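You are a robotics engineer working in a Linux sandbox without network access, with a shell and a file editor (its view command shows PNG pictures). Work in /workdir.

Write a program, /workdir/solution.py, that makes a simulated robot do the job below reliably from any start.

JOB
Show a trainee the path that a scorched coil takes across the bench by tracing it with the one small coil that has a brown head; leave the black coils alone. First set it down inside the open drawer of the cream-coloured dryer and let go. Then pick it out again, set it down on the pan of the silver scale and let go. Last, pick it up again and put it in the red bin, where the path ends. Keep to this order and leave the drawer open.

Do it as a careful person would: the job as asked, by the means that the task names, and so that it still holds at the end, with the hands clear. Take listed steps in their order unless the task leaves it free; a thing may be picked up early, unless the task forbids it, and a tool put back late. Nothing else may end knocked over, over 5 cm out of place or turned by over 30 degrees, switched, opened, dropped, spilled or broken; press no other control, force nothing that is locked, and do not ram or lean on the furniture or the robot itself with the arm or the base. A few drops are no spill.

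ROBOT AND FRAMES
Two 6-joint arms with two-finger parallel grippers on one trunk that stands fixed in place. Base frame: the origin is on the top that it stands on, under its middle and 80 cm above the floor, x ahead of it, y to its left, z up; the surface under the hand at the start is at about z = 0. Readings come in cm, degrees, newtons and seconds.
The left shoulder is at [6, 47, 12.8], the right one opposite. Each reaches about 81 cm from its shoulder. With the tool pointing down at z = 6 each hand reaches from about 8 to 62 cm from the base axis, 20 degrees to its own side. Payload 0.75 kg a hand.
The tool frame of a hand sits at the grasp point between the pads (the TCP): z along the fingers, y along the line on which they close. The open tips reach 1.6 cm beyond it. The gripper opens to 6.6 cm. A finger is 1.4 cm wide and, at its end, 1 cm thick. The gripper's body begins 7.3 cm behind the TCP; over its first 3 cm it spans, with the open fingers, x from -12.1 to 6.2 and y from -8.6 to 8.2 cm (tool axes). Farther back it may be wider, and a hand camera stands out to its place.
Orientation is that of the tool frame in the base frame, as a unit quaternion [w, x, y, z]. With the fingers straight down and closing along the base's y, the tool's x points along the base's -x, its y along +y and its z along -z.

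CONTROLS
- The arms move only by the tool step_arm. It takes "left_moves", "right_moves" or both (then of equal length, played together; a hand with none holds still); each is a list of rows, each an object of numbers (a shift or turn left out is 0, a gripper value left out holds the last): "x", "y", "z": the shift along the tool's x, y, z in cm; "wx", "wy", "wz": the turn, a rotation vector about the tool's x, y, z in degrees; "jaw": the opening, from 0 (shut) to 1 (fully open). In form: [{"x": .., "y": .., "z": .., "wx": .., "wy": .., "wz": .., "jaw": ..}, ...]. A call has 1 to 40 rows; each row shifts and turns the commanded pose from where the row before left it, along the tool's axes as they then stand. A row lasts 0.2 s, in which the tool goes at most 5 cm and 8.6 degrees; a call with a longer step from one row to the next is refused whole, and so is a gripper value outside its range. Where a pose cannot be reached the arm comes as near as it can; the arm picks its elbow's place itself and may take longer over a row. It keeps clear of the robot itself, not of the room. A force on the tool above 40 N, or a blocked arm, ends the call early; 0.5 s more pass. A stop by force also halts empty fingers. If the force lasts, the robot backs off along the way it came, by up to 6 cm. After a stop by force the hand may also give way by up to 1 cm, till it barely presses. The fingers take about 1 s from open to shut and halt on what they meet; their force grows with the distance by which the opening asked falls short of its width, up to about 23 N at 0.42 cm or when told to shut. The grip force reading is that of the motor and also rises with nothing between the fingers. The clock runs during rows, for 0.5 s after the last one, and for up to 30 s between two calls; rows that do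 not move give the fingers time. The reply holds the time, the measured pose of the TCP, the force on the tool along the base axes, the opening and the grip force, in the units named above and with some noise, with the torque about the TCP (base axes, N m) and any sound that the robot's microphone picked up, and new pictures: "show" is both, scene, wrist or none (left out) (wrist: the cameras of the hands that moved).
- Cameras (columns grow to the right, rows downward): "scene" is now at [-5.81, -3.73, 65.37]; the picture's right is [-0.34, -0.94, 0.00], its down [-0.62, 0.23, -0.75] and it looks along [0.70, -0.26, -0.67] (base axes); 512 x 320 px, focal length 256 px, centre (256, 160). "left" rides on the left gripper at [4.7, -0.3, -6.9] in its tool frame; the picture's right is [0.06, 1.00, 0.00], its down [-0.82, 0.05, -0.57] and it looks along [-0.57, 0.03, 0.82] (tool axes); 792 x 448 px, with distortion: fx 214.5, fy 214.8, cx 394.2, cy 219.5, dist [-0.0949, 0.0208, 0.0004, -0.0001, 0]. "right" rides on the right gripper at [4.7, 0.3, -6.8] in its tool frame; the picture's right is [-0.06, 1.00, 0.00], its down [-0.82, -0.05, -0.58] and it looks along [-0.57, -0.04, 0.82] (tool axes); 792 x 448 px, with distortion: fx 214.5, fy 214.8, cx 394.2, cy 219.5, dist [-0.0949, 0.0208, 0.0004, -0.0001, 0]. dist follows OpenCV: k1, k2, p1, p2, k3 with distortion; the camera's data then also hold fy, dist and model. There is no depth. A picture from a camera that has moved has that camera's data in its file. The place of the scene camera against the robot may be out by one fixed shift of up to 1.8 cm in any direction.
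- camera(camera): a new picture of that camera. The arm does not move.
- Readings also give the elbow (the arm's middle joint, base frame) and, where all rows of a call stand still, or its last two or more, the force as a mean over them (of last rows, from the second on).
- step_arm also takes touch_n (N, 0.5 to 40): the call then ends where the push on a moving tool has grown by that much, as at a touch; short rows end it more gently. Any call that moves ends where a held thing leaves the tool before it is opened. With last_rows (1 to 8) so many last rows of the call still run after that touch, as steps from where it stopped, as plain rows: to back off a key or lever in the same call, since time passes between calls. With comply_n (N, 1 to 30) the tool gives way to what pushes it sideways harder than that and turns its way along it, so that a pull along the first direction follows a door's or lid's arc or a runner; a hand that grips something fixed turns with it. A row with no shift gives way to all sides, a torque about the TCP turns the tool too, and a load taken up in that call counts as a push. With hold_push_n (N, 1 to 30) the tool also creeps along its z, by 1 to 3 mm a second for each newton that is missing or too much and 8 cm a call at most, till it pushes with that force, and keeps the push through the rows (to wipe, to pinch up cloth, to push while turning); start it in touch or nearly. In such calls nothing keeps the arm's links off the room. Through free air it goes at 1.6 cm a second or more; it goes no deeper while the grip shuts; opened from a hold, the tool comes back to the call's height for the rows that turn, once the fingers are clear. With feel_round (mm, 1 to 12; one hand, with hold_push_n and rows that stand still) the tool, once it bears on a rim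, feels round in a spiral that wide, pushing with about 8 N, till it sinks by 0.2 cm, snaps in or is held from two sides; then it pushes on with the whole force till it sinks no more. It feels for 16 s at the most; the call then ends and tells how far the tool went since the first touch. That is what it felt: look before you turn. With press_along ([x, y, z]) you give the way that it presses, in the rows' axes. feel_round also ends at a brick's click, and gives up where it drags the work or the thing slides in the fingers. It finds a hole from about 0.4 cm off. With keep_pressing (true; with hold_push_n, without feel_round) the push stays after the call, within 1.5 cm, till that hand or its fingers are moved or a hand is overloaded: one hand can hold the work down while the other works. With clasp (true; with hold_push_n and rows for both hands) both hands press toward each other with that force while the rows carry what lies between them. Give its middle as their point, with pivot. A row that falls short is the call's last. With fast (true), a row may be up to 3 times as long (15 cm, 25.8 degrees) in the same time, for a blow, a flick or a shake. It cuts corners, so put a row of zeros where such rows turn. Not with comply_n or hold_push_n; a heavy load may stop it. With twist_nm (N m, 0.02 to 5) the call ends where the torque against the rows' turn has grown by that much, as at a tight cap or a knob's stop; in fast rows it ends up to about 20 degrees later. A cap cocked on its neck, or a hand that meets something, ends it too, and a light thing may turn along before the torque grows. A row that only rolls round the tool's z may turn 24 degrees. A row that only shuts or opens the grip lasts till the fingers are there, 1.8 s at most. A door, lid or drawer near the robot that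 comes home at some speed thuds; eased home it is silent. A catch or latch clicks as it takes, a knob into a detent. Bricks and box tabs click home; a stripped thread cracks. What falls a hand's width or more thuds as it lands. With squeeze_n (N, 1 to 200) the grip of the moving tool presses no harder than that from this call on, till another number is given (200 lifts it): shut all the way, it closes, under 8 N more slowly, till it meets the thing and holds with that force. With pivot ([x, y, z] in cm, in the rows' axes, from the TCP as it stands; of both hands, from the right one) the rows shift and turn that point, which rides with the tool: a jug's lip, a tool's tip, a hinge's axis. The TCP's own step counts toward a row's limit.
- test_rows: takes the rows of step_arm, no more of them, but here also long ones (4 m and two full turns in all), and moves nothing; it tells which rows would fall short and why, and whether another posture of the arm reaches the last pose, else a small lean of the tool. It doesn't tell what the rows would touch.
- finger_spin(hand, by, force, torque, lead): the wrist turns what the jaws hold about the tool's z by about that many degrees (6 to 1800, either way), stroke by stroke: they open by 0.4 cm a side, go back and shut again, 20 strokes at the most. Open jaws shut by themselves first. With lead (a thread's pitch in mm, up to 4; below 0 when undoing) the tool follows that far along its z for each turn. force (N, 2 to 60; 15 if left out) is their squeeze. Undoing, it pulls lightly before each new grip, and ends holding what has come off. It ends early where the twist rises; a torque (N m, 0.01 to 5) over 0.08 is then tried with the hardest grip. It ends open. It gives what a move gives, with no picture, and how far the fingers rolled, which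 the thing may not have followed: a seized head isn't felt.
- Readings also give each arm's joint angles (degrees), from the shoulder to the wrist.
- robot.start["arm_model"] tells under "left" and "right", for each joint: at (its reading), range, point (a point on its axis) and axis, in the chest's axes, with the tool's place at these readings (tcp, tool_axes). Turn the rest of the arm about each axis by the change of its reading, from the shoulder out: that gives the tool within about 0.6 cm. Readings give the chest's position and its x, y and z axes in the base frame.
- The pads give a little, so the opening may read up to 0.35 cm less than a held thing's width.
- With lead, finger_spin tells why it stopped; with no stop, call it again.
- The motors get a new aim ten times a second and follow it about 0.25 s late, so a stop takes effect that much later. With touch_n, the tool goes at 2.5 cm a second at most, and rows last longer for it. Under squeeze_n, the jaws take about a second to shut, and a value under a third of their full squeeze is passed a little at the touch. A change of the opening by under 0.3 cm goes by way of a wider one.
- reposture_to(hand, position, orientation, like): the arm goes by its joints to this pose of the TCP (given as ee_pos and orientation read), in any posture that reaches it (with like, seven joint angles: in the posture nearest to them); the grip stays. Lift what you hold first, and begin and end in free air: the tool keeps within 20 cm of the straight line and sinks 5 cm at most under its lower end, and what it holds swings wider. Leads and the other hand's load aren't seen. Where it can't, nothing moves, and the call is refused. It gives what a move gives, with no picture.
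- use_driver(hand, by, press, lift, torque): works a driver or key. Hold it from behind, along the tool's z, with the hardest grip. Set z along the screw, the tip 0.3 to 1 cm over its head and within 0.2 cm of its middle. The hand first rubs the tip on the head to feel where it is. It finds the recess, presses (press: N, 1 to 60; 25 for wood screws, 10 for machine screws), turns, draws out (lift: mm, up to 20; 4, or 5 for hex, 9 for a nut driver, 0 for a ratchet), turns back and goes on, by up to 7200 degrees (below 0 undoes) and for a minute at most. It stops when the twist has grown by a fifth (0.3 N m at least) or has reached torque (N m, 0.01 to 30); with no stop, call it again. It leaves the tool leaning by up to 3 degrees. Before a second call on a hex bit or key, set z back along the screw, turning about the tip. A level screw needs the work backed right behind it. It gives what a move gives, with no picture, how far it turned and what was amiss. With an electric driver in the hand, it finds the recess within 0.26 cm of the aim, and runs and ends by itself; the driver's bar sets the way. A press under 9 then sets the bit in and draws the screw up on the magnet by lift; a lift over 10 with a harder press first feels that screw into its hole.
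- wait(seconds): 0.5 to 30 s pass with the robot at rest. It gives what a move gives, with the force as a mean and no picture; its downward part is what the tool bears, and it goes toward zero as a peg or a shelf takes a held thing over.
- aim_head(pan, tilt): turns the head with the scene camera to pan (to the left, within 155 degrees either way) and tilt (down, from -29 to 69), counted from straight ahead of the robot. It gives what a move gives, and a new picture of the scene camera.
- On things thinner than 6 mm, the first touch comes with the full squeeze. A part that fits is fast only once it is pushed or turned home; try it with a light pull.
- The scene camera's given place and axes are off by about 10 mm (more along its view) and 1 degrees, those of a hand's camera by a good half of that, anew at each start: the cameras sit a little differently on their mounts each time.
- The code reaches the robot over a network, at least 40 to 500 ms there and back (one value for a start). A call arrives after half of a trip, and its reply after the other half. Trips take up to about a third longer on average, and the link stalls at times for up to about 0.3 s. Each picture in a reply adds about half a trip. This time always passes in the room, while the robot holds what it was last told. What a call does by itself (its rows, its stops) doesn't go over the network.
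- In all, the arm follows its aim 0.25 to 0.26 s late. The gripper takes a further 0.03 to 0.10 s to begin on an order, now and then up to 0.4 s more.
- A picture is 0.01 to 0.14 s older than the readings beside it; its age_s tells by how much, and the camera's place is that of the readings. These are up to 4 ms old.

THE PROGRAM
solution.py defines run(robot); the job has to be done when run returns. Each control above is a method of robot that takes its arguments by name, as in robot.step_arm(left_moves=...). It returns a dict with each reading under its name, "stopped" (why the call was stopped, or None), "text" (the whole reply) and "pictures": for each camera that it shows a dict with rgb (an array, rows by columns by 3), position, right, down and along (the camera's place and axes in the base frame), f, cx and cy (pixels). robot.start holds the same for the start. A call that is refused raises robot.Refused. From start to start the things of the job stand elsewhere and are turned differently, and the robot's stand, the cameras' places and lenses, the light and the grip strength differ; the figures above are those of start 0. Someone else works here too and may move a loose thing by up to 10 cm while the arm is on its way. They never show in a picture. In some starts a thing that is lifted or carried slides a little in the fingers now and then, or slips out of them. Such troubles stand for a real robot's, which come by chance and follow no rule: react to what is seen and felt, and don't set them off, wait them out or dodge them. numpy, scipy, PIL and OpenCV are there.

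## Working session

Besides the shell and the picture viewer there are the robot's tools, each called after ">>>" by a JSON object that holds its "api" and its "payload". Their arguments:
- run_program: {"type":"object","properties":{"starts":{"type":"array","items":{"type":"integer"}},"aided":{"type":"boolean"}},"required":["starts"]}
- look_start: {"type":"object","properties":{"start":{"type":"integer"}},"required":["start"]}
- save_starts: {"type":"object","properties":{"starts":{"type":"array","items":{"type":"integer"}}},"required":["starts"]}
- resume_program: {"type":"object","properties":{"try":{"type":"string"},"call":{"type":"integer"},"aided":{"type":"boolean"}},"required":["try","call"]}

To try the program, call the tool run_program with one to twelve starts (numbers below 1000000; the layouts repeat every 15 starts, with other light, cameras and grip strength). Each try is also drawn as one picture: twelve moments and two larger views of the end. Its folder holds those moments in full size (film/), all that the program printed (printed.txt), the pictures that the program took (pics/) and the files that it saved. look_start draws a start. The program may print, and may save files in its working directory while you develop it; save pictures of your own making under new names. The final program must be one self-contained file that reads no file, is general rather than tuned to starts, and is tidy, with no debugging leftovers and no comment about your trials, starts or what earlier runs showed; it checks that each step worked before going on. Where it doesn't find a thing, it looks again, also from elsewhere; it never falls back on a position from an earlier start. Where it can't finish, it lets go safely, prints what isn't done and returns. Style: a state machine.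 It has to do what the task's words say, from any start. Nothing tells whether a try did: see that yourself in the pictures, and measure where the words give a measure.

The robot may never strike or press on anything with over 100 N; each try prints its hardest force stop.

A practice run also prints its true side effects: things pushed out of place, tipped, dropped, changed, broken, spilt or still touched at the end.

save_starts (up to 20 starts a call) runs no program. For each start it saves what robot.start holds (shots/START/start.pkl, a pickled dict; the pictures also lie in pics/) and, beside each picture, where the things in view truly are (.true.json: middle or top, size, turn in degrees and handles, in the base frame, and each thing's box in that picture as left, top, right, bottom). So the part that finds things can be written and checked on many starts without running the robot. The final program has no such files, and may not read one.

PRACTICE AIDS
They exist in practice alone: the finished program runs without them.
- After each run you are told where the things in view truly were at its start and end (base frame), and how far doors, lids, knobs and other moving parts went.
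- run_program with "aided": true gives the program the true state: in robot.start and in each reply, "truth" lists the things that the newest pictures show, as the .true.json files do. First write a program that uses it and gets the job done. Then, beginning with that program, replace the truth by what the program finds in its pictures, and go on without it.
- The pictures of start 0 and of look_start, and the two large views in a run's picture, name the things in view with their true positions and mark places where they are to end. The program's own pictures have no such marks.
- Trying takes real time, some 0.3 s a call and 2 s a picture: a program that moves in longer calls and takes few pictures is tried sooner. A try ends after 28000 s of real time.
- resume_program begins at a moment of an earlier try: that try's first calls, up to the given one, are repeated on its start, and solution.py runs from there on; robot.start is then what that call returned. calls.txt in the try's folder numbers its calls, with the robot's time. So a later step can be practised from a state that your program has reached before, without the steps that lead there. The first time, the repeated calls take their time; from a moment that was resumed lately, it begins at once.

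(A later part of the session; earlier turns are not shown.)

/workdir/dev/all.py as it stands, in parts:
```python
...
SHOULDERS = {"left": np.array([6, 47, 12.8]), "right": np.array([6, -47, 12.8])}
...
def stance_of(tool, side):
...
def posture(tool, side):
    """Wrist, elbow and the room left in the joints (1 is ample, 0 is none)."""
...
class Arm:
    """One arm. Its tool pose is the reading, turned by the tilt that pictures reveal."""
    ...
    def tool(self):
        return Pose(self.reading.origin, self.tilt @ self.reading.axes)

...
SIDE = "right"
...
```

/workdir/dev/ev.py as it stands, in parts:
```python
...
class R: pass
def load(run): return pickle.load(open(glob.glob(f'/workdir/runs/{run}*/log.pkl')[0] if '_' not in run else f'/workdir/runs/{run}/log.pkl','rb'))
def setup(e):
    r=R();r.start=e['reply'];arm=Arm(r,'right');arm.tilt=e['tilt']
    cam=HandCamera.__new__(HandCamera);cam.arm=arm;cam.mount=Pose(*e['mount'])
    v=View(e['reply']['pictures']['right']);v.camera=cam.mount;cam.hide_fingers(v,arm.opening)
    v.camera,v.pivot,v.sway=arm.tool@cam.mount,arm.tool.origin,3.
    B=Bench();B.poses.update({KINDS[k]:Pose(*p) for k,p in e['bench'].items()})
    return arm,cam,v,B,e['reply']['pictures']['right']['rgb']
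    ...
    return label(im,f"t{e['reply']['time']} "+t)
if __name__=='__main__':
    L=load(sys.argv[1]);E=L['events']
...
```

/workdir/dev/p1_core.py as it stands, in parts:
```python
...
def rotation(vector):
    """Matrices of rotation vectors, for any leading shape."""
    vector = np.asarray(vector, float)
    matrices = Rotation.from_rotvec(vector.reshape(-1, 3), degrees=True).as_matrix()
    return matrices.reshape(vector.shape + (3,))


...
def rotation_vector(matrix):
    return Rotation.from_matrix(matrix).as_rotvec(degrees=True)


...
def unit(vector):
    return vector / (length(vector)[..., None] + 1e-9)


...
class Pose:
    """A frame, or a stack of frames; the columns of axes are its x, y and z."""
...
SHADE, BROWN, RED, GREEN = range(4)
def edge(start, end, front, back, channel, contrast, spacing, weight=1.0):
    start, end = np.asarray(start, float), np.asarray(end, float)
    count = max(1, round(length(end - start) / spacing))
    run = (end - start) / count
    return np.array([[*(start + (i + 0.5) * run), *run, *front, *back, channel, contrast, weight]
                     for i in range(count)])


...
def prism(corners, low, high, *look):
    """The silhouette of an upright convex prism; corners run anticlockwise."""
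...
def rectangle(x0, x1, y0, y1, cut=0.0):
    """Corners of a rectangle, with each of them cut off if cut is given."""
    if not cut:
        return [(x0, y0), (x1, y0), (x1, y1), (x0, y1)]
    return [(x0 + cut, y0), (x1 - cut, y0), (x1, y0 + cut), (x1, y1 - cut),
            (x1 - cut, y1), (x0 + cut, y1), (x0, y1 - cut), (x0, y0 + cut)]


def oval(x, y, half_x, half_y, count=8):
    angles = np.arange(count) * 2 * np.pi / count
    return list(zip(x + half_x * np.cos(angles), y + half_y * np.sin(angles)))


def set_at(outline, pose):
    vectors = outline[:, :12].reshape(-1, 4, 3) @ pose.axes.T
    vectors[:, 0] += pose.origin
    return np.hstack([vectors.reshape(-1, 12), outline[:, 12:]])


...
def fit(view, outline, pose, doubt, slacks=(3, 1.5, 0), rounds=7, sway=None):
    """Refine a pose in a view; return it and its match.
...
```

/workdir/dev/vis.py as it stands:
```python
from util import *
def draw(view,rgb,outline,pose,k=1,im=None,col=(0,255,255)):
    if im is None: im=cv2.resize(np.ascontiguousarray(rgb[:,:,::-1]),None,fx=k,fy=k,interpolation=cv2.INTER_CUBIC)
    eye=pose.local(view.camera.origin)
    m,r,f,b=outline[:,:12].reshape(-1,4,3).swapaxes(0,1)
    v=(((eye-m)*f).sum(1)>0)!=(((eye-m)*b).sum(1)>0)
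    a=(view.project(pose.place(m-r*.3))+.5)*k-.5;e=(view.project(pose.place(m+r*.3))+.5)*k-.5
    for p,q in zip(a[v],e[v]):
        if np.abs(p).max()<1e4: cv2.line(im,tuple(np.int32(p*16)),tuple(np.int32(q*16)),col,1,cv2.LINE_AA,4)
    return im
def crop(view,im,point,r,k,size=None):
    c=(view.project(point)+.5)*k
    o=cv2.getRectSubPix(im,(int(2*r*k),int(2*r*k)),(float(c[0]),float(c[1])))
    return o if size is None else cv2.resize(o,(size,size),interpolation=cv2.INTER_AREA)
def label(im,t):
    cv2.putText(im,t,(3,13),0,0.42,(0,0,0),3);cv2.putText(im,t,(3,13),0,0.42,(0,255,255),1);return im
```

```bash
cd /workdir && cat > t24.py <<'E'
import sys;sys.path.insert(0,'dev')
from ev import *
REF={}
for f in(4,9,1,10): REF.update(pickle.load(open(f'/tmp/truecam{f}.pkl','rb')))
def basis(tool):
    w,e,_=posture(tool,SIDE);ac=unit(np.cross(Z,w-SHOULDERS[SIDE]));fa=unit(w-e);fi=tool.axes[:,2]
    return np.array([Z,ac,fa,unit(np.cross(fa,fi)),fi]).T,np.array([np.cross(ac,Z),ac,Z]).T
for s in(0,1,2,3,4,5,9,10):
    A=[];C=[];y=[];T=[];seen=set();sp=[]
    for e in load(f'009_start{s}')['events']:
        t=e['reply']['time'];o,R_,sup=REF[s,t]
        if sup<.42 or t in seen: continue
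        seen.add(t);r=R();r.start=e['reply'];a=Arm(r,'right');b,c=basis(a.tool);A.append(b);C.append(c);T.append(a.tool.axes);y.append(rotation_vector(R_.T));sp.append(stance_of(a.tool,SIDE)[3])
    out=[]
    for M in(C,T,A):
        M=np.array(M);m=M.reshape(-1,M.shape[-1]);x=np.linalg.solve(m.T@m+np.eye(m.shape[1])*.15,m.T@np.ravel(y));res=np.array(y)-M@x
        out+=[np.sqrt((res**2).mean(0))]
    print(s,len(y),'plane',out[0],'tool',out[1],'joints',out[2],x,'spin',np.round([min(sp),max(sp)]))
E
python t24.py
```

```text
0 19 plane [0.6 0.9 0.7] tool [0.4 0.7 0.7] joints [0.5 0.7 0.4] [-1.9  1.1 -0.7 -2.1 -2.9] spin [-71.   9.]
1 20 plane [0.7 0.9 0.6] tool [1.8 1.  0.6] joints [0.5 0.6 0.5] [-1.7 -1.3  1.4 -1.3 -3.2] spin [-30.  59.]
2 12 plane [2.  1.3 0.8] tool [2.3 0.5 0.9] joints [1.  0.6 0.7] [-0.4  3.5 -2.1 -2.4 -5.8] spin [-10.  61.]
3 20 plane [0.7 0.8 0.5] tool [0.8 1.1 0.5] joints [0.6 0.6 0.5] [-1.5  0.3  1.7 -0.8 -1.9] spin [-56.  13.]
4 15 plane [0.6 0.6 0.6] tool [0.6 0.6 0.6] joints [0.6 0.6 0.5] [-0.4  0.6 -1.4 -1.1 -2. ] spin [-1. 28.]
5 20 plane [0.8 1.1 1. ] tool [1.8 3.2 1.2] joints [0.6 1.  0.5] [ 1.2 -1.1  4.6 -1.7 -1.4] spin [-84.  12.]
9 15 plane [0.7 0.7 0.8] tool [0.8 1.9 1.3] joints [0.6 0.7 0.1] [ 2.2 -0.6 -5.   1.2 -1.7] spin [-46.  16.]
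10 17 plane [1.3 1.  0.5] tool [0.7 0.8 0.4] joints [0.7 0.7 0.3] [ 0.5  0.6 -1.4 -0.4 -5.1] spin [ -9. 115.]
```

```bash
cd /workdir && cat > t25.py <<'E'
import sys;sys.path.insert(0,'dev')
from ev import *
REF={}
for f in(4,9,1,10): REF.update(pickle.load(open(f'/tmp/truecam{f}.pkl','rb')))
def basis(tool):
    w,e,_=posture(tool,SIDE);ac=unit(np.cross(Z,w-SHOULDERS[SIDE]));fa=unit(w-e);fi=tool.axes[:,2]
    return np.array([Z,ac,fa,unit(np.cross(fa,fi)),fi]).T
def model(cb,wp,wc,rh=1.37,rw=.9,rt=.3,bl=0,bw=.35,bh=1.3):
    parts=[prism(rectangle(-4.25-bl,.35+bl,-bw,bw),-5.33,-5.33+bh,SHADE,cb,0.45),set_at(prism(oval(0,0,rw,rh,12),-rt,rt,BROWN,1,0.6,1.5),Pose(np.zeros(3),np.array([Y,Z,X]).T))]
    for x in(-0.0,-1.95,-3.9):
        if wp: parts+=[edge((x+s*.12,0,-3.6),(x+s*.12,0,-2.65),*(( Y,-Y) if s<0 else(-Y,Y)),SHADE,-.6,.45,wp) for s in(-1,1)]
    if wc: parts+=[edge((-4.25,y,-4.03),(.35,y,-4.03),np.sign(y)*Y,0*Y,SHADE,0,.45,wc) for y in(-.35,.35)]
    return np.vstack(parts)
items=[]
for s in(0,1,2,3,4,5,9,10):
    A=[];y=[];E=load(f'009_start{s}')['events']
    for e in E:
        t=e['reply']['time'];o,R_,sup=REF[s,t]
        if sup<.42: continue
        r=R();r.start=e['reply'];A.append(basis(Arm(r,'right').tool));y.append(rotation_vector(R_.T))
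    m=np.vstack(A);x=np.linalg.solve(m.T@m+np.eye(5)*.15,m.T@np.ravel(y))
    for e,nx in zip(E,E[1:]):
        if e['what']=='coil' and nx['what']=='held':
            r=R();r.start=e['reply'];a=Arm(r,'right');tl=e['tilt'];e['tilt']=rotation(basis(a.tool)@x);arm,cam,v,B,rgb=setup(e)
            p=Pose(*e['fits'][0][:2]);o=arm.tool.origin;c=e['tilt']@tl.T;p=Pose(o+c@(p.origin-o),c@p.axes)
            items.append((s,v,p,arm.tool))
def tilt(p,tool): return np.degrees(np.arcsin(p.axes[2,1]*np.sign(p.axes[:,1]@tool.axes[:,0])))
if __name__=='__main__':
    print([s for s,*_ in items]);print('logged',np.array([tilt(p,t) for s,v,p,t in items]))
    for a in[(-1,0,0),(-.4,1.5,.5),(-.4,1.5,.5,1.3,.85),(-.4,1.5,.5,1.45,.95)]:
        o=model(*a);F=[fit(v,o,p,(.4,.4,.4,6,6,3),(3,1.5,0),9,sway=0) for s,v,p,t in items]
        T=np.array([tilt(f[0],i[3]) for f,i in zip(F,items)]);print(a,T,'mean',T.mean().round(1),'sd',T.std().round(1),np.mean([f[1] for f in F]).round(3))
E
python t25.py
```

```text
[0, 0, 1, 1, 1, 2, 3, 3, 3, 4, 4, 4, 5, 5, 5, 9, 9, 9, 10, 10, 10]
logged [ 0.1 -1.4 -1.9 -1.2 -1.7  1.3 -2.1 -1.1 -1.3 -0.4 -1.3 -2.5 -0.9 -1.3  0.8 -1.7 -0.4  2.5 -2.6 -0.6  1.1]
(-1, 0, 0) [-0.6 -2.1 -0.8 -1.3 -2.1 -0.5 -2.3 -0.8 -0.2 -0.4 -1.9 -3.  -1.4 -1.3  0.7 -0.9 -0.4  8.  -2.9 -0.4  1.5] mean -0.6 sd 2.2 0.621
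(-0.4, 1.5, 0.5) [ 0.  -1.9 -1.2 -1.7 -1.5  0.5 -1.3 -0.7  0.7 -1.  -1.3 -0.1 -0.8 -0.8 -0.3 -0.6 -0.4  8.5 -1.7 -0.4  0.8] mean -0.2 sd 2.1 0.583
(-0.4, 1.5, 0.5, 1.3, 0.85) [ 0.2 -1.9 -1.7 -2.4 -1.8  1.8 -1.7 -1.9 -2.5  1.  -1.1  0.8 -1.5 -2.  -1.8 -0.9 -1.1  6.1 -3.5 -0.5  2. ] mean -0.7 sd 2.1 0.578
(-0.4, 1.5, 0.5, 1.45, 0.95) [ 0.3 -0.9 -1.2 -0.1 -1.2  0.7 -1.5 -0.6  0.2  0.6 -0.9 -1.4  0.  -0.6  0.   0.7  0.2  7.2  0.4  0.2  0.5] mean 0.1 sd 1.7 0.597
```

```bash
cd /workdir && for s in 0 1 2 3 4 5 9 10; do echo $s $(grep -hE "^  search (press|dryer)" runs/009_start$s/trace.txt | sed -E 's/  search //; s/tilt [0-9]+/|/; s/dryer.s drawer/D/'); done; python - <<'E'
import pickle
S=pickle.load(open('/workdir/shots/0/start.pkl','rb'))
for j in S['arm_model']['right']['joints'] if 'joints' in S['arm_model']['right'] else S['arm_model']['right'].items(): print(j)
E
```

```text
0 D 0.63 [ 34.2 -47.5 -0.2] yaw 0 | D 0.55 [ 33.3 -48. -0.8] yaw 0 | press 0.58 [28.6 19.5 0.1] yaw 0 | press 0.56 [27.5 19.1 -0.4] yaw 1 |
1 D 0.61 [ 32.7 -50.9 0.7] yaw -1 | D 0.51 [ 33.5 -51.4 0.3] yaw -0 | press 0.62 [28.1 16.5 -0.1] yaw -1 | press 0.59 [28.5 15.9 0.1] yaw -1 |
2 D 0.60 [ 35.5 -50.6 1.1] yaw -1 | D 0.61 [ 35.4 -50.6 0.7] yaw -1 | press 0.59 [30.7 17. 0.7] yaw -1 | press 0.55 [30.4 17. 0.9] yaw -0 |
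3 D 0.62 [ 33. -49.3 0.3] yaw -1 | D 0.60 [ 33.2 -50. 0.8] yaw 0 | press 0.56 [27.5 18.5 -0.1] yaw -0 | press 0.56 [27.5 17.5 0.4] yaw -1 |
4 D 0.65 [ 35.8 -34.8 0.4] yaw -0 | D 0.61 [ 36.7 -34.3 1.2] yaw -1 | press 0.53 [29.6 32.7 -0.1] yaw -0 | press 0.52 [36.1 33.6 -0.5] yaw -179 |
5 D 0.62 [ 31.8 -54.4 -0.7] yaw -1 | D 0.60 [ 32.8 -55.6 -0.5] yaw -1 | press 0.58 [27. 12. -0.8] yaw -0 | press 0.51 [27.2 11.3 -0.3] yaw -2 |
9 D 0.59 [ 34.2 -50.2 0.7] yaw -1 | D 0.56 [ 35.4 -52.1 0.9] yaw 2 | press 0.56 [27.7 17.3 0.5] yaw 0 | press 0.54 [28.5 16.4 0.3] yaw 1 |
10 D 0.65 [ 34.8 -32.6 -1. ] yaw 1 | D 0.62 [ 34.9 -33.1 -1.2] yaw 1 | press 0.31 [ 42.8 -30.1 1.3] yaw 178 | press 0.53 [27.8 34.5 -0.5] yaw 1 |
('at', [25.28, -14.05, 0.0, 94.49, 0.01, 100.11, 25.27])
('range', [[-175.0, 175.0], [-104.0, 70.0], [0.0, 0.0], [2.0, 178.0], [-175.0, 175.0], [-105.0, 126.0], [-175.0, 175.0]])
('point', [[6.0, -47.0, -4.8], [6.0, -47.0, 0.0], [6.0, -47.0, 0.0], [4.64, -47.64, 30.55], [22.47, -39.22, 33.87], [31.39, -35.01, 35.53], [31.3, -35.05, 25.06]])
('axis', [[0.0, 0.0, 1.0], [-0.4271, 0.9042, 0.0], [0.0, 0.0, 0.0], [-0.4271, 0.9042, 0.0], [0.8917, 0.4211, 0.1661], [-0.4271, 0.9042, 0.0002], [-0.0087, -0.0039, -1.0]])
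('slides', [False, False, False, False, False, False, False])
('tcp', [31.22, -35.09, 15.56])
('tool_axes', [[-1.0, 0.0006, 0.0079], [0.0006, 1.0, -0.0039], [-0.0079, -0.0039, -1.0]])
```

```bash
cd /workdir && ls && wc -l dev/p*.py && cat mk.sh && cat dev/p1_core.py
```

```text
coil.txt
dev
mk.sh
pics
runs
shots
show_truth.py
solution.py
start0
t1.py
t10.py
t11.py
t12.py
t13.py
t14.py
t15.py
t16.py
t17.py
t18.py
t19.py
t2.py
t20.py
t21.py
t22.py
t23.py
t24.py
t25.py
t3.py
t4.py
t5.py
t6.py
t7.py
t8.py
t9.py
  296 dev/p1_core.py
  104 dev/p2_things.py
  217 dev/p3_arm.py
  127 dev/p4_find.py
  105 dev/p5_plan.py
  312 dev/p6_job.py
   81 dev/p9_dev.py
 1242 total
#!/bin/bash
# ./mk.sh -> dev/all.py only; ./mk.sh dev -> solution with wrapper; ./mk.sh final -> clean solution
cd /workdir/dev && cat p1_core.py p2_things.py p3_arm.py p4_find.py p5_plan.py p6_job.py > all.py
[ "$1" = dev ] && cat all.py p9_dev.py > ../solution.py
[ "$1" = final ] && cp all.py ../solution.py
true
"""Trace the path of the brown-headed coil: dryer drawer, scale, red bin.

Lengths are in cm and angles in degrees, in the robot's base frame unless stated.
Things are found by fitting their known outlines to the edges in the pictures.
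"""
from collections import Counter
from contextlib import suppress
from copy import copy
from dataclasses import dataclass, replace
from itertools import product

import cv2
import numpy as np
from scipy.spatial.transform import Rotation

X, Y, Z = np.eye(3)
FLAT = X + Y
RANDOM = np.random.default_rng(0)


# ---------------------------------------------------------------- geometry

def rotation(vector):
    """Matrices of rotation vectors, for any leading shape."""
    vector = np.asarray(vector, float)
    matrices = Rotation.from_rotvec(vector.reshape(-1, 3), degrees=True).as_matrix()
    return matrices.reshape(vector.shape + (3,))


def turn(axis, angle):
    return rotation(np.multiply.outer(np.array(angle, float), axis))


def rotation_vector(matrix):
    return Rotation.from_matrix(matrix).as_rotvec(degrees=True)


def heading(vector):
    return np.degrees(np.arctan2(vector[..., 1], vector[..., 0]))


def wrap(angle):
    return (angle + 180) % 360 - 180


def length(vector):
    return np.linalg.norm(vector, axis=-1)


def unit(vector):
    return vector / (length(vector)[..., None] + 1e-9)


def dot(a, b):
    return (a * b).sum(-1)


def angle_between(a, b):
    return np.degrees(np.arctan2(length(np.cross(a, b)), dot(a, b)))


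def swing(a, b):
    """The shortest rotation vector that takes direction a to direction b."""
    return unit(np.cross(a, b)) * angle_between(a, b)[..., None]


def grid(*ranges):
    return np.stack(np.meshgrid(*ranges, indexing="ij"), -1).reshape(-1, len(ranges))


@dataclass(frozen=True)
class Pose:
    """A frame, or a stack of frames; the columns of axes are its x, y and z."""
    origin: np.ndarray
    axes: np.ndarray

    def __matmul__(self, other):
        origin = self.origin + (self.axes @ other.origin[..., None])[..., 0]
        return Pose(origin, self.axes @ other.axes)

    def __getitem__(self, index):
        return Pose(self.origin[index], self.axes[index])

    def inverse(self):
        axes = self.axes.swapaxes(-1, -2)
        return Pose(-(axes @ self.origin[..., None])[..., 0], axes)

    def place(self, points):
        """Points of this frame in the outer frame."""
        points = np.asarray(points, float)
        origin = self.origin if points.ndim == 1 else self.origin[..., None, :]
        return points @ self.axes.swapaxes(-1, -2) + origin

    def local(self, points):
        return self.inverse().place(points)

    def moved(self, shift):
        return Pose(self.origin + shift, self.axes)

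    def nudged(self, steps):
        """Shifted by steps[:3] and turned about its origin by steps[3:]."""
        return Pose(self.origin + steps[..., :3], rotation(steps[..., 3:]) @ self.axes)


ORIGIN = Pose(np.zeros(3), np.eye(3))


def level_pose(x, y, yaw):
    return Pose(np.stack([x, y, np.zeros_like(x)], -1), turn(Z, yaw))


def climb(score, start, spread, rounds, count=160):
    """Maximise score by an evolution strategy; spread is a square root of its covariance."""
    mean = np.asarray(start, float)
    for _ in range(rounds):
        trials = mean + RANDOM.standard_normal((count, len(mean))) @ spread.T
        trials[0] = mean
        best = trials[np.argsort(score(trials))[-count // 8:]]
        covariance = 0.75 * (best - mean).T @ (best - mean) / len(best) + 0.25 * spread @ spread.T
        spread = np.linalg.cholesky(covariance + 1e-10 * np.eye(len(mean)))
        mean = best.mean(0)
    return mean, spread


# ---------------------------------------------------------------- outlines
# An outline is an array with one row for each short piece of edge: its middle, its
# run, the normals of the two faces that meet there, the colour channel in which it
# shows, whether the inside is higher (1), lower (-1) or either (0) in that channel,
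# and a weight. A piece counts where just one of its two faces looks at the camera.

SHADE, BROWN, RED, GREEN = range(4)


def edge(start, end, front, back, channel, contrast, spacing, weight=1.0):
    start, end = np.asarray(start, float), np.asarray(end, float)
    count = max(1, round(length(end - start) / spacing))
    run = (end - start) / count
    return np.array([[*(start + (i + 0.5) * run), *run, *front, *back, channel, contrast, weight]
                     for i in range(count)])


def mark(corners, height, *look):
    """The rim of a figure on a top face; corners run anticlockwise."""
    corners = [(x, y, height) for x, y in corners]
    return np.vstack([edge(a, b, Z, 0 * Z, *look)
                      for a, b in zip(corners, corners[1:] + corners[:1])])


def prism(corners, low, high, *look):
    """The silhouette of an upright convex prism; corners run anticlockwise."""
    corners = np.array([(x, y, 0.0) for x, y in corners])
    ends = np.roll(corners, -1, 0)
    sides = np.cross(ends - corners, Z)
    pieces = []
    for a, b, side, before in zip(corners, ends, sides, np.roll(sides, 1, 0)):
        pieces += [edge(a + high * Z, b + high * Z, Z, side, *look),
                   edge(a + low * Z, b + low * Z, side, -Z, *look),
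                   edge(a + low * Z, a + high * Z, before, side, *look)]
    return np.vstack(pieces)


def rectangle(x0, x1, y0, y1, cut=0.0):
    """Corners of a rectangle, with each of them cut off if cut is given."""
    if not cut:
        return [(x0, y0), (x1, y0), (x1, y1), (x0, y1)]
    return [(x0 + cut, y0), (x1 - cut, y0), (x1, y0 + cut), (x1, y1 - cut),
            (x1 - cut, y1), (x0 + cut, y1), (x0, y1 - cut), (x0, y0 + cut)]


def oval(x, y, half_x, half_y, count=8):
    angles = np.arange(count) * 2 * np.pi / count
    return list(zip(x + half_x * np.cos(angles), y + half_y * np.sin(angles)))


def set_at(outline, pose):
    vectors = outline[:, :12].reshape(-1, 4, 3) @ pose.axes.T
    vectors[:, 0] += pose.origin
    return np.hstack([vectors.reshape(-1, 12), outline[:, 12:]])


# ---------------------------------------------------------------- pictures

class View:
    """A picture with its camera (x right, y down, z along the view)."""

    def __init__(self, picture):
        self.camera = Pose(np.array(picture["position"], float),
                           np.array([picture["right"], picture["down"], picture["along"]]).T)
        self.pivot, self.sway = self.camera.origin, 1.0
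        self.focal = np.array([picture["f"], picture.get("fy", picture["f"])], np.float32)
        self.centre = np.array([picture["cx"], picture["cy"]], np.float32) - 0.5
        self.bend = [float(k) for k in picture.get("dist", (0, 0))[:2]]
        self.channels = self.split_colours(picture["rgb"])
        self.slopes = [self.slope(channel) for channel in self.channels]
        self.clear = np.ones(picture["rgb"].shape[:2], np.float32)

    @staticmethod
    def split_colours(rgb):
        light = np.log(rgb.astype(np.float32) + 6)
        redder, greener = light[..., 0] - light[..., 1], light[..., 1] - light[..., 2]
        grey = (rgb.mean(-1) > 60) & (np.abs(redder) < 0.3) & (np.abs(greener) < 0.3)
        redder -= np.median(redder[grey])
        greener -= np.median(greener[grey])
        brown = np.clip(np.minimum(redder, 2.2 * greener), 0, 0.5)
        brown *= np.clip((1.0 - redder) / 0.2, 0, 1)
        red = np.clip(redder - np.maximum(greener, 0) - 0.15, 0, 0.6)
        green = np.clip(np.minimum(greener - redder, 0.1 - 2 * redder), -0.15, 0.7)
        return [np.log(rgb.max(-1).astype(np.float32) + 12), brown, red, green]

    @staticmethod
    def slope(channel):
        soft = cv2.GaussianBlur(channel, (0, 0), 0.6)
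        return np.dstack([cv2.Scharr(soft, -1, 1, 0), cv2.Scharr(soft, -1, 0, 1)]) / 32

    def pixel(self, seen):
        """Pixels of points given in the camera's frame."""
        flat = np.clip(seen[..., :2] / np.maximum(seen[..., 2:], 0.1), -4, 4)
        square = flat[..., :1] ** 2 + flat[..., 1:] ** 2
        return flat * (1 + square * (self.bend[0] + square * self.bend[1])) * self.focal + self.centre

    def project(self, points):
        return self.pixel(self.camera.local(points))

    def ray(self, pixels):
        """Directions through pixels, scaled to unit depth."""
        bent = flat = (np.asarray(pixels, float) - self.centre) / self.focal
        for _ in range(12):
            square = (flat ** 2).sum(-1, keepdims=True)
            flat = bent / (1 + square * (self.bend[0] + square * self.bend[1]))
        return np.concatenate([flat, np.ones_like(flat[..., :1])], -1) @ self.camera.axes.T

    def at_height(self, pixel, height):
        ray = self.ray(pixel)
        return self.camera.origin + ray * (height - self.camera.origin[2]) / min(ray[2], -1e-3)

    def match(self, outline, poses, slack=0.0, unseen=0.3):
        """How well the picture's edges follow the outline at each of a stack of poses.

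        The result runs up to 1. Edges may lie slack pixels off; parts that are hidden
        or outside the picture count as unseen.
        """
        seen = self.camera.inverse() @ poses
        eye = seen.inverse().origin
        middle, run, front, back = outline[:, :12].reshape(-1, 4, 3).swapaxes(0, 1)
        side = ((eye @ front.T > (front * middle).sum(1)).astype(np.float32)
                - (eye @ back.T > (back * middle).sum(1)))
        start = self.pixel(seen.place(middle - run / 2).astype(np.float32))
        end = self.pixel(seen.place(middle + run / 2).astype(np.float32))
        pixels, along = (start + end) / 2, end - start
        size = np.hypot(along[..., 0], along[..., 1]) + 1e-6
        inward = np.dstack([along[..., 1], -along[..., 0]]) * (side / size)[..., None]
        weight = np.minimum(size, 12) * np.abs(side) * outline[:, 14]
        strength = np.full(size.shape, -1.0, np.float32)
        for channel in np.unique(outline[:, 12]).astype(int):
            rows = outline[:, 12] == channel
            normal, contrast = inward[:, rows], outline[rows, 13].astype(np.float32)
            for offset in np.linspace(-slack, slack, 1 + 2 * int(np.ceil(slack / 1.5))):
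                slope = sample(self.slopes[channel], pixels[:, rows] + float(offset) * normal)
                across = slope[..., 0] * normal[..., 0] + slope[..., 1] * normal[..., 1]
                astray = slope[..., 0] * normal[..., 1] - slope[..., 1] * normal[..., 0]
                rise = np.abs(across) + 0.85 * np.minimum(across * contrast, 0)
                value = (rise - 0.7 * np.abs(astray)) / (np.abs(across) + np.abs(astray) + 0.04)
                strength[:, rows] = np.maximum(strength[:, rows], value)
        clear = sample(self.clear, pixels)
        return (weight * (clear * strength + (1 - clear) * unseen)).sum(1) / (weight.sum(1) + 1e-6)

    def support(self, outline, pose):
        """The match of just the visible part of an outline, lowered where that part is small."""
        blind, seeing = (self.match(outline, pose[None], unseen=value)[0] for value in (0, 1))
        return blind / (1.05 - (seeing - blind))


def sample(image, pixels):
    return cv2.remap(image, np.ascontiguousarray(pixels, np.float32), None, cv2.INTER_LINEAR)


def fit(view, outline, pose, doubt, slacks=(3, 1.5, 0), rounds=7, sway=None):
    """Refine a pose in a view; return it and its match.

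    doubt is how far it may be off along and about x, y and z; sway is how far the
    camera may be turned about its pivot.
    """
    sway = view.sway if sway is None else sway
    lever = np.radians(np.cross(np.eye(3), pose.origin - view.pivot))
    play = sway * np.hstack([lever, np.eye(3)])
    scale = np.linalg.cholesky(np.diag(np.square(doubt)) + play.T @ play).T

    def match(steps, slack):
        return view.match(outline, pose.nudged(steps @ scale), slack)

    best, spread = np.zeros(6), np.eye(6)
    for slack in slacks:
        best, spread = climb(lambda steps: match(steps, slack) - 0.004 * (steps ** 2).sum(1),
                             best, spread, rounds if slack else 2 * rounds)
        spread = 1.3 * spread
    return pose.nudged(best @ scale), float(match(best[None], 0)[0])
```

```bash
cd /workdir && cat dev/p2_things.py dev/p3_arm.py
```

```text
# ---------------------------------------------------------------- the things

@dataclass(frozen=True, eq=False)
class Kind:
    """A thing's shape in its own frame, which lies on the bench.

    Boxes are (x0, x1, y0, y1, z0, z1). A floor is a box's top on which the coil can
    rest; the first is where it is to be set down. The spot by which the thing is first noticed is (point, radius, channel, sign).
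    """
    name: str
    boxes: list
    floors: tuple = ()
    outline: np.ndarray = None
    spot: tuple = None


def front_mark(x, corners, *look):
    """The rim of a figure on an upright face that looks along -x."""
    return set_at(mark(corners, 0, *look), Pose(x * X, np.array([-Y, Z, -X]).T))


def dryer_kind():
    floor, body = (-8.4, 8.4, -10.3, 10.3, 0, 3), (8.4, 31.3, -12.7, 12.7, 0, 14)
    walls = [(-8.4, 8.4, y - 0.3, y + 0.3, 0, 6) for y in (-10.5, 10.5)]
    front, handle = (-9.5, -8.35, -12.4, 12.4, 0, 10.2), (-13.35, -9.5, -4.6, 4.6, 6, 7.3)
    controls = (11, 15, -10, 10.5, 14, 17.2)
    outline = np.vstack([
        mark(rectangle(*body[:4]), 14, SHADE, 0, 2),
        *[prism(oval(13, y, 1.45, 1.45, 6), 14.3, 15.2, SHADE, -1, 2, 1.5) for y in (0, 8.5)],
        mark(oval(13, -8.5, 1.2, 1.2, 6), 15, GREEN, 1, 2, 2),
        front_mark(8.4, rectangle(-5, 5, 10.9, 13.05), SHADE, -1, 2, 1.5),
        edge((8.4, -10.8, 10.05), (8.4, 10.8, 10.05), -X, 0 * X, SHADE, -1, 2),
        mark(rectangle(*front[:4]), 10.2, SHADE, 0, 2, 0.6),
        mark(rectangle(-13.35, -12.45, -4.5, 4.5), 6.75, SHADE, -1, 2, 1.5),
        *[edge((-7, y, 5.45), (8.4, y, 5.45), Z, 0 * Z, SHADE, 0, 2, 0.6) for y in (-10.45, 10.45)],
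        edge((-6, -10.3, 3), (8, -10.3, 3), Y, 0 * Y, SHADE, 1, 2),
        edge((8, 10.3, 3), (-6, 10.3, 3), -Y, 0 * Y, SHADE, 1, 2)])
    return Kind("dryer's drawer", [floor, body, *walls, front, handle, controls], (floor, body),
                outline, ((13, 0, 14.8), 2.4, SHADE, -1))


def scale_kind():
    pan, plate = (-7, 7, -7.3, 7.3, 0, 1.8), (-12.7, 9.1, -8.4, 8.4, 0, 1.8)
    outline = np.vstack([mark(rectangle(*plate[:4], 1.2), 1.8, SHADE, 0, 1.5),
                         mark(rectangle(-11.5, -9.3, -3, 3), 1.8, GREEN, 1, 1.5, 1.5),
                         mark(oval(-10.4, -5.5, 1.05, 1.05, 6), 2, SHADE, -1, 1.5, 3)])
    return Kind("scale", [plate], (pan, plate), outline, ((-10.4, 0, 1.8), 3, GREEN, 1))


def bin_kind(name, channel):
    floor = (-4.6, 4.6, -6.6, 6.6, 0, 0.4)
    walls = [(x - 0.2, x + 0.2, -7, 7, 0, 5) for x in (-4.8, 4.8)]
    walls += [(-5, 5, y - 0.2, y + 0.2, 0, 5) for y in (-6.8, 6.8)]
    outline = prism(rectangle(-5, 5, -7, 7, 0.3), 0, 5, channel, 1, 1.5)
    return Kind(name, [floor, *walls], (floor,), outline, ((0, 0, 2.8), 9, channel, 1))


def press_kind():
    base, tower = (-5.7, 10.7, -7.1, 7.1, 0, 1.8), (-3, 10, -6.5, 4.5, 0, 35.5)
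    outline = np.vstack([prism(rectangle(*base[:4]), 0, 1.8, SHADE, -1, 1.5),
                         front_mark(-1.8, rectangle(-1.9, 1.9, 18.8, 21), SHADE, 1, 1.5),
                         prism(oval(0, -4.4, 2, 2), 32.8, 34.2, SHADE, -1, 1.5, 0.4)])
    return Kind("press", [base, tower], (), outline, ((2.5, 0, 1.8), 9, SHADE, -1))


def robot_kind():
    mast = [(-5, 5, -5, 5, 0, 2.5), (-3.5, 3.5, -3.5, 3.5, 0, 9), (-2.3, 2.3, -2.3, 2.3, 0, 70)]
    bases = [(x0, x1, y - half, y + half, 0, top) for y in (-47, 47) for x0, x1, half, top in
             ((-5, 14.5, 10, 1.5), (0, 12, 4.5, 16), (1.5, 10.5, 6, 16), (-15, 0, 5, 8))]
    return Kind("robot", mast + bases)


STATIONS = (dryer_kind(), scale_kind(), bin_kind("red bin", RED))
OBSTACLES = (bin_kind("green bin", GREEN), press_kind())
ROBOT = robot_kind()

# The coil is a bar with three pins; its head is a flat ring on the last pin.
# Its frame lies in the ring, with x along the bar and z up the pins.
COIL_BAR = (-4.25, 0.35, -0.35, 0.35, -5.33, -4.03)
COIL_RING = oval(0, 0, 0.9, 1.37, 12)
COIL_MIDDLE = np.array([-1.95, 0, -2.7])
BAR_OUTLINE = prism(rectangle(*COIL_BAR[:4]), *COIL_BAR[4:], SHADE, -1, 0.45)
RING_OUTLINE = set_at(prism(COIL_RING, -0.3, 0.3, BROWN, 1, 0.6, 1.5),
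                      Pose(np.zeros(3), np.array([Y, Z, X]).T))
COIL_OUTLINE = np.vstack([BAR_OUTLINE, RING_OUTLINE])
COIL_HULL = np.vstack([grid(*np.reshape(COIL_BAR, (3, 2))), [(0, y, z) for y, z in COIL_RING]])
COIL_BALLS = np.array([(x, 0, -4.7, 0.7, 2.5) for x in (-3.7, -0.2)])
# The ways in which it rests, by the direction that points down: upright, on a side, on end.
COIL_RESTS = unit(np.array([-Z, Y - 0.1 * Z, -Y - 0.1 * Z, X]))


@dataclass(frozen=True)
class Grip:
    """Where and along which axis of the coil the fingers close."""
    point: tuple
    axis: np.ndarray
    width: float
    cost: float


GRIPS = (Grip((0, 0, 0), X, 0.6, 0), Grip((0, 0, 0), Y, 1.8, 2.5),
         Grip((-3.2, 0, -4.7), Y, 0.7, 4))


# ---------------------------------------------------------------- the arm's shape

SHOULDERS = {"left": np.array([6, 47, 12.8]), "right": np.array([6, -47, 12.8])}
UPPER_ARM, FOREARM, WRIST_TO_TCP = 30.6, 30.0, 20.0
FULL_OPENING = 6.6
DOWN = np.diag([-1.0, 1.0, -1.0])
SAG = 1.0
BARRED = 100.0
WORK_AREA = (-10, 78, -80, 45)
PARK = np.array([0, 35, 42, 0, 0, -45.0])


def pose_of(stance, side):
    """The tool pose of a stance: bearing and reach from the shoulder, height, spin, lean."""
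    bearing, reach, height, spin = np.moveaxis(stance[..., :4], -1, 0)
    facing = turn(Z, bearing)
    origin = SHOULDERS[side] * FLAT + facing[..., 0] * reach[..., None] + Z * height[..., None]
    return Pose(origin, facing @ rotation(stance[..., 4:] @ [X, Y]) @ turn(Z, spin) @ DOWN)


def stance_of(tool, side):
    offset = (tool.origin - SHOULDERS[side]) * FLAT
    axes = turn(Z, -heading(offset)) @ tool.axes @ DOWN
    lean = swing(Z, axes[..., 2])
    spin = heading((rotation(-lean) @ axes)[..., 0])
    return np.stack([heading(offset), length(offset), tool.origin[..., 2], spin,
                     lean[..., 0], lean[..., 1]], -1)


def posture(tool, side):
    """Wrist, elbow and the room left in the joints (1 is ample, 0 is none)."""
    wrist = tool.place(-WRIST_TO_TCP * Z)
    offset = wrist - SHOULDERS[side]
    span = length(offset)
    across = unit(np.cross(Z, offset))
    cosine = (UPPER_ARM ** 2 + span ** 2 - FOREARM ** 2) / (2 * UPPER_ARM * span)
    lean = angle_between(Z, offset) - np.degrees(np.arccos(np.clip(cosine, -1, 1)))
    elbow = SHOULDERS[side] + UPPER_ARM * rotation(across * lean[..., None])[..., 2]
    forearm, fingers = unit(wrist - elbow), tool.axes[..., 2]
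    hinge = np.cross(forearm, fingers)
    bend = np.degrees(np.arctan2(dot(hinge, across), dot(forearm, fingers)))
    roll = angle_between(hinge, tool.axes[..., 1])
    room = [(59.5 - span) / 4, (span - 12) / 5, (79 - lean) / 8,
            (bend - 4) / 16, (123 - bend) / 8, (170 - roll) / 20]
    return wrist, elbow, np.stack(room, -1)


def hand_balls(opening):
    """Balls that cover the hand: centre in the tool frame, radius and the gap wanted."""
    finger = [(0, 0.4, 1.1, 0.5, 0.5), (-0.2, 0.8, -0.4, 1.0, 0.8),
              (-0.5, 1.3, -2.5, 1.6, 1.2), (0, 2.2, -5, 2.5, 1.5)]
    fingers = [(x, sign * (y + opening / 2), *rest) for x, y, *rest in finger for sign in (-1, 1)]
    rail = [(x, y, -9.3, 2.3, 2.5) for x in (-1.6, 1.6) for y in (-6.6, -2.2, 2.2, 6.6)]
    cameras = [(4.7, 0, -7.6, 1.8, 2.5), (-6, 0, -9.8, 2.7, 2.5), (-9.7, -1, -9.6, 2.6, 2.5),
               (-9.7, 1, -9.6, 2.6, 2.5), (-9.4, 0, -13, 3, 2.5)]
    return np.array([*fingers, *rail, *cameras, (0, 0, -14, 4, 2.5)])


# ---------------------------------------------------------------- planning

def box_distance(points, box):
    low, high = np.array(box[0::2], np.float32), np.array(box[1::2], np.float32)
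    beyond = np.maximum(low - points, points - high)
    x, y, z = np.moveaxis(np.maximum(beyond, 0), -1, 0)
    inside = np.maximum(np.maximum(beyond[..., 0], beyond[..., 1]), beyond[..., 2])
    return np.sqrt(x * x + y * y + z * z) + np.minimum(inside, 0)


class Bench:
    """The things found so far, with their poses."""

    def __init__(self):
        self.poses = {ROBOT: ORIGIN}

    def floor_heights(self):
        return sorted({0, *(floor[5] for kind in self.poses for floor in kind.floors)})

    def has_floor(self, point, height):
        """Whether something could bear the coil at that height under or beside a point."""
        if height == 0:
            return box_distance(point * FLAT, (*WORK_AREA, -1, 1)) < 0
        return any(floor[5] == height and box_distance(pose.local(point) * FLAT, floor) < 3
                   for kind, pose in self.poses.items() for floor in kind.floors)

    def distance(self, points):
        """From points to the nearest thing that stands on the bench."""
        distances = []
        for kind, pose in self.poses.items():
            local = pose.local(points).astype(np.float32)
            distances += [box_distance(local, box) for box in kind.boxes]
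        return np.minimum.reduce(distances)

    def risk(self, tool, side, balls):
        """For a stack of tool poses: 0 with room to spare, BARRED or more where they fail."""
        wrist, elbow, room = posture(tool, side)
        forearm = np.stack([wrist + share * (elbow - wrist) for share in (0, 0.25, 0.5, 0.75)], -2)
        centres = np.concatenate([tool.place(balls[:, :3]), forearm], -2)
        radius, wanted = np.vstack([balls[:, 3:], [(4, 3)] * 4]).T
        gaps = (np.minimum(self.distance(centres), centres[..., 2] + 0.2) - radius) / wanted
        gaps = np.concatenate([gaps, room], -1)
        return (np.clip(1 - gaps, 0, 4) ** 2).sum(-1) + BARRED * (gaps.min(-1) < 0)

    def route(self, start, goal, side, balls, loaded):
        """Stances from start to goal that keep clear; a load stays low and over bare bench."""
        a, b = stance_of(start, side), stance_of(goal, side)
        plans = [np.linspace(a, b, 6)]
        for rise, reach, lean, steep in product((0, 3, 7, 14), (0, 22, 30, 38, 46), (1, 0), (1, 0)):
            top = max(a[2], b[2]) + rise
            ups = [np.r_[end[:2], top, end[3:]] for end in (a, b)]
            mids = [np.r_[end[0], reach or end[1], top, end[3], lean * end[4:]] for end in (a, b)]
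            plans.append([a, ups[0], *mids, ups[1], b] if steep else [a, a, *mids, b, b])
        plans = np.array(plans)
        shares = (np.arange(12)[:, None] + 0.5) / 12
        tools = pose_of(plans[:, :-1, None] + np.diff(plans, axis=1)[:, :, None] * shares, side)
        corners = pose_of(plans, side)
        ways = strides(corners[:, :-1], corners[:, 1:])
        cost = 0.1 + self.risk(tools.moved(-SAG * Z), side, balls * [1, 1, 1, 1, 1.3])
        if loaded:
            over_things = np.clip(1 - self.distance(tools.origin * FLAT + Z) / 4, 0, 1)
            cost += 0.15 * over_things + 0.012 * tools.origin[..., 2]
        return plans[np.argmin((cost.mean(-1) * ways).sum(-1))]


def strides(a, b):
    """How many rows it takes at least to go from poses a to poses b."""
    cosine = ((a.axes * b.axes).sum((-1, -2)) - 1) / 2
    angle = np.degrees(np.arccos(np.clip(cosine, -1, 1)))
    return np.maximum(length(b.origin - a.origin) / 4.5, angle / 8)


# ---------------------------------------------------------------- moving

class Halted(Exception):
    """A move ended before its last row."""


class Arm:
    """One arm. Its tool pose is the reading, turned by the tilt that pictures reveal."""

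    def __init__(self, robot, side):
        self.robot, self.side, self.reply = robot, side, robot.start
        self.command = self.reading
        self.tilt = np.eye(3)

    @property
    def reading(self):
        w, x, y, z = self.reply[self.side + "_orientation"]
        return Pose(np.array(self.reply[self.side + "_ee_pos"], float),
                    Rotation.from_quat([x, y, z, w]).as_matrix())

    @property
    def tool(self):
        return Pose(self.reading.origin, self.tilt @ self.reading.axes)

    @property
    def opening(self):
        return self.reply[self.side + "_opening"]

    def level(self, pose):
        """Correct the tilt by a thing that truly stands level; return its corrected pose."""
        correction = rotation(swing(pose.axes[:, 2], Z))
        self.tilt = correction @ self.tilt
        pivot = self.tool.origin
        return Pose(pivot + correction @ (pose.origin - pivot), correction @ pose.axes)

    def step(self, rows, **options):
        self.reply = self.robot.step_arm(**{self.side + "_moves": rows}, **options)
        reason = self.reply["stopped"] or next((k for k in self.reply if "out of reach" in k), None)
        if reason:
            self.command = self.reading
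            raise Halted(reason)

    def rest(self, rows=1, **options):
        self.step([{"z": 0.0}] * rows, **options)

    def grip(self, opening, **options):
        self.step([{"jaw": opening / FULL_OPENING}, {"z": 0.0}], **options)

    def follow(self, stances, pace=1.0):
        """Command the tool through stances, easing in and out."""
        def between(positions):
            return pose_of(np.stack([np.interp(positions, range(len(stances)), column)
                                     for column in np.transpose(stances)], -1), self.side)

        positions = np.linspace(0, len(stances) - 1, 400)
        path = between(positions)
        way = np.r_[0, np.cumsum(strides(path[:-1], path[1:]) + 1e-9)]
        count = int(np.ceil(way[-1] * np.pi / 2 / pace))
        eased = (1 - np.cos(np.linspace(0, np.pi, count + 1))) / 2
        path = between(np.interp(eased * way[-1], way, positions))
        steps = path[:-1].inverse() @ path[1:]
        rows = [dict(zip(("x", "y", "z", "wx", "wy", "wz"), row))
                for row in np.hstack([steps.origin, rotation_vector(steps.axes)]).tolist()]
        self.command = path[-1]
        for first in range(0, count, 40):
            self.step(rows[first:first + 40])

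    def travel(self, stances, pace=1.0):
        """Go through the stances of true tool poses that follow the first."""
        path = pose_of(np.array(stances[1:]), self.side)
        path = stance_of(Pose(path.origin, self.tilt.T @ path.axes), self.side)
        self.follow([stance_of(self.command, self.side), *path], pace)

    def nudge(self, shift, spin=(0, 0, 0), pace=0.5):
        goal = self.command.nudged(np.r_[shift, spin])
        self.follow([stance_of(pose, self.side) for pose in (self.command, goal)], pace)

    def settle(self, goal, tolerance, rounds=4, pace=0.5):
        """Steer by the readings to a pose nearby."""
        for _ in range(rounds):
            shift = goal.origin - self.tool.origin
            spin = rotation_vector(goal.axes @ self.tool.axes.T)
            if length(shift) < tolerance and length(spin) < 10 * tolerance:
                break
            self.nudge(shift, spin, pace)
```

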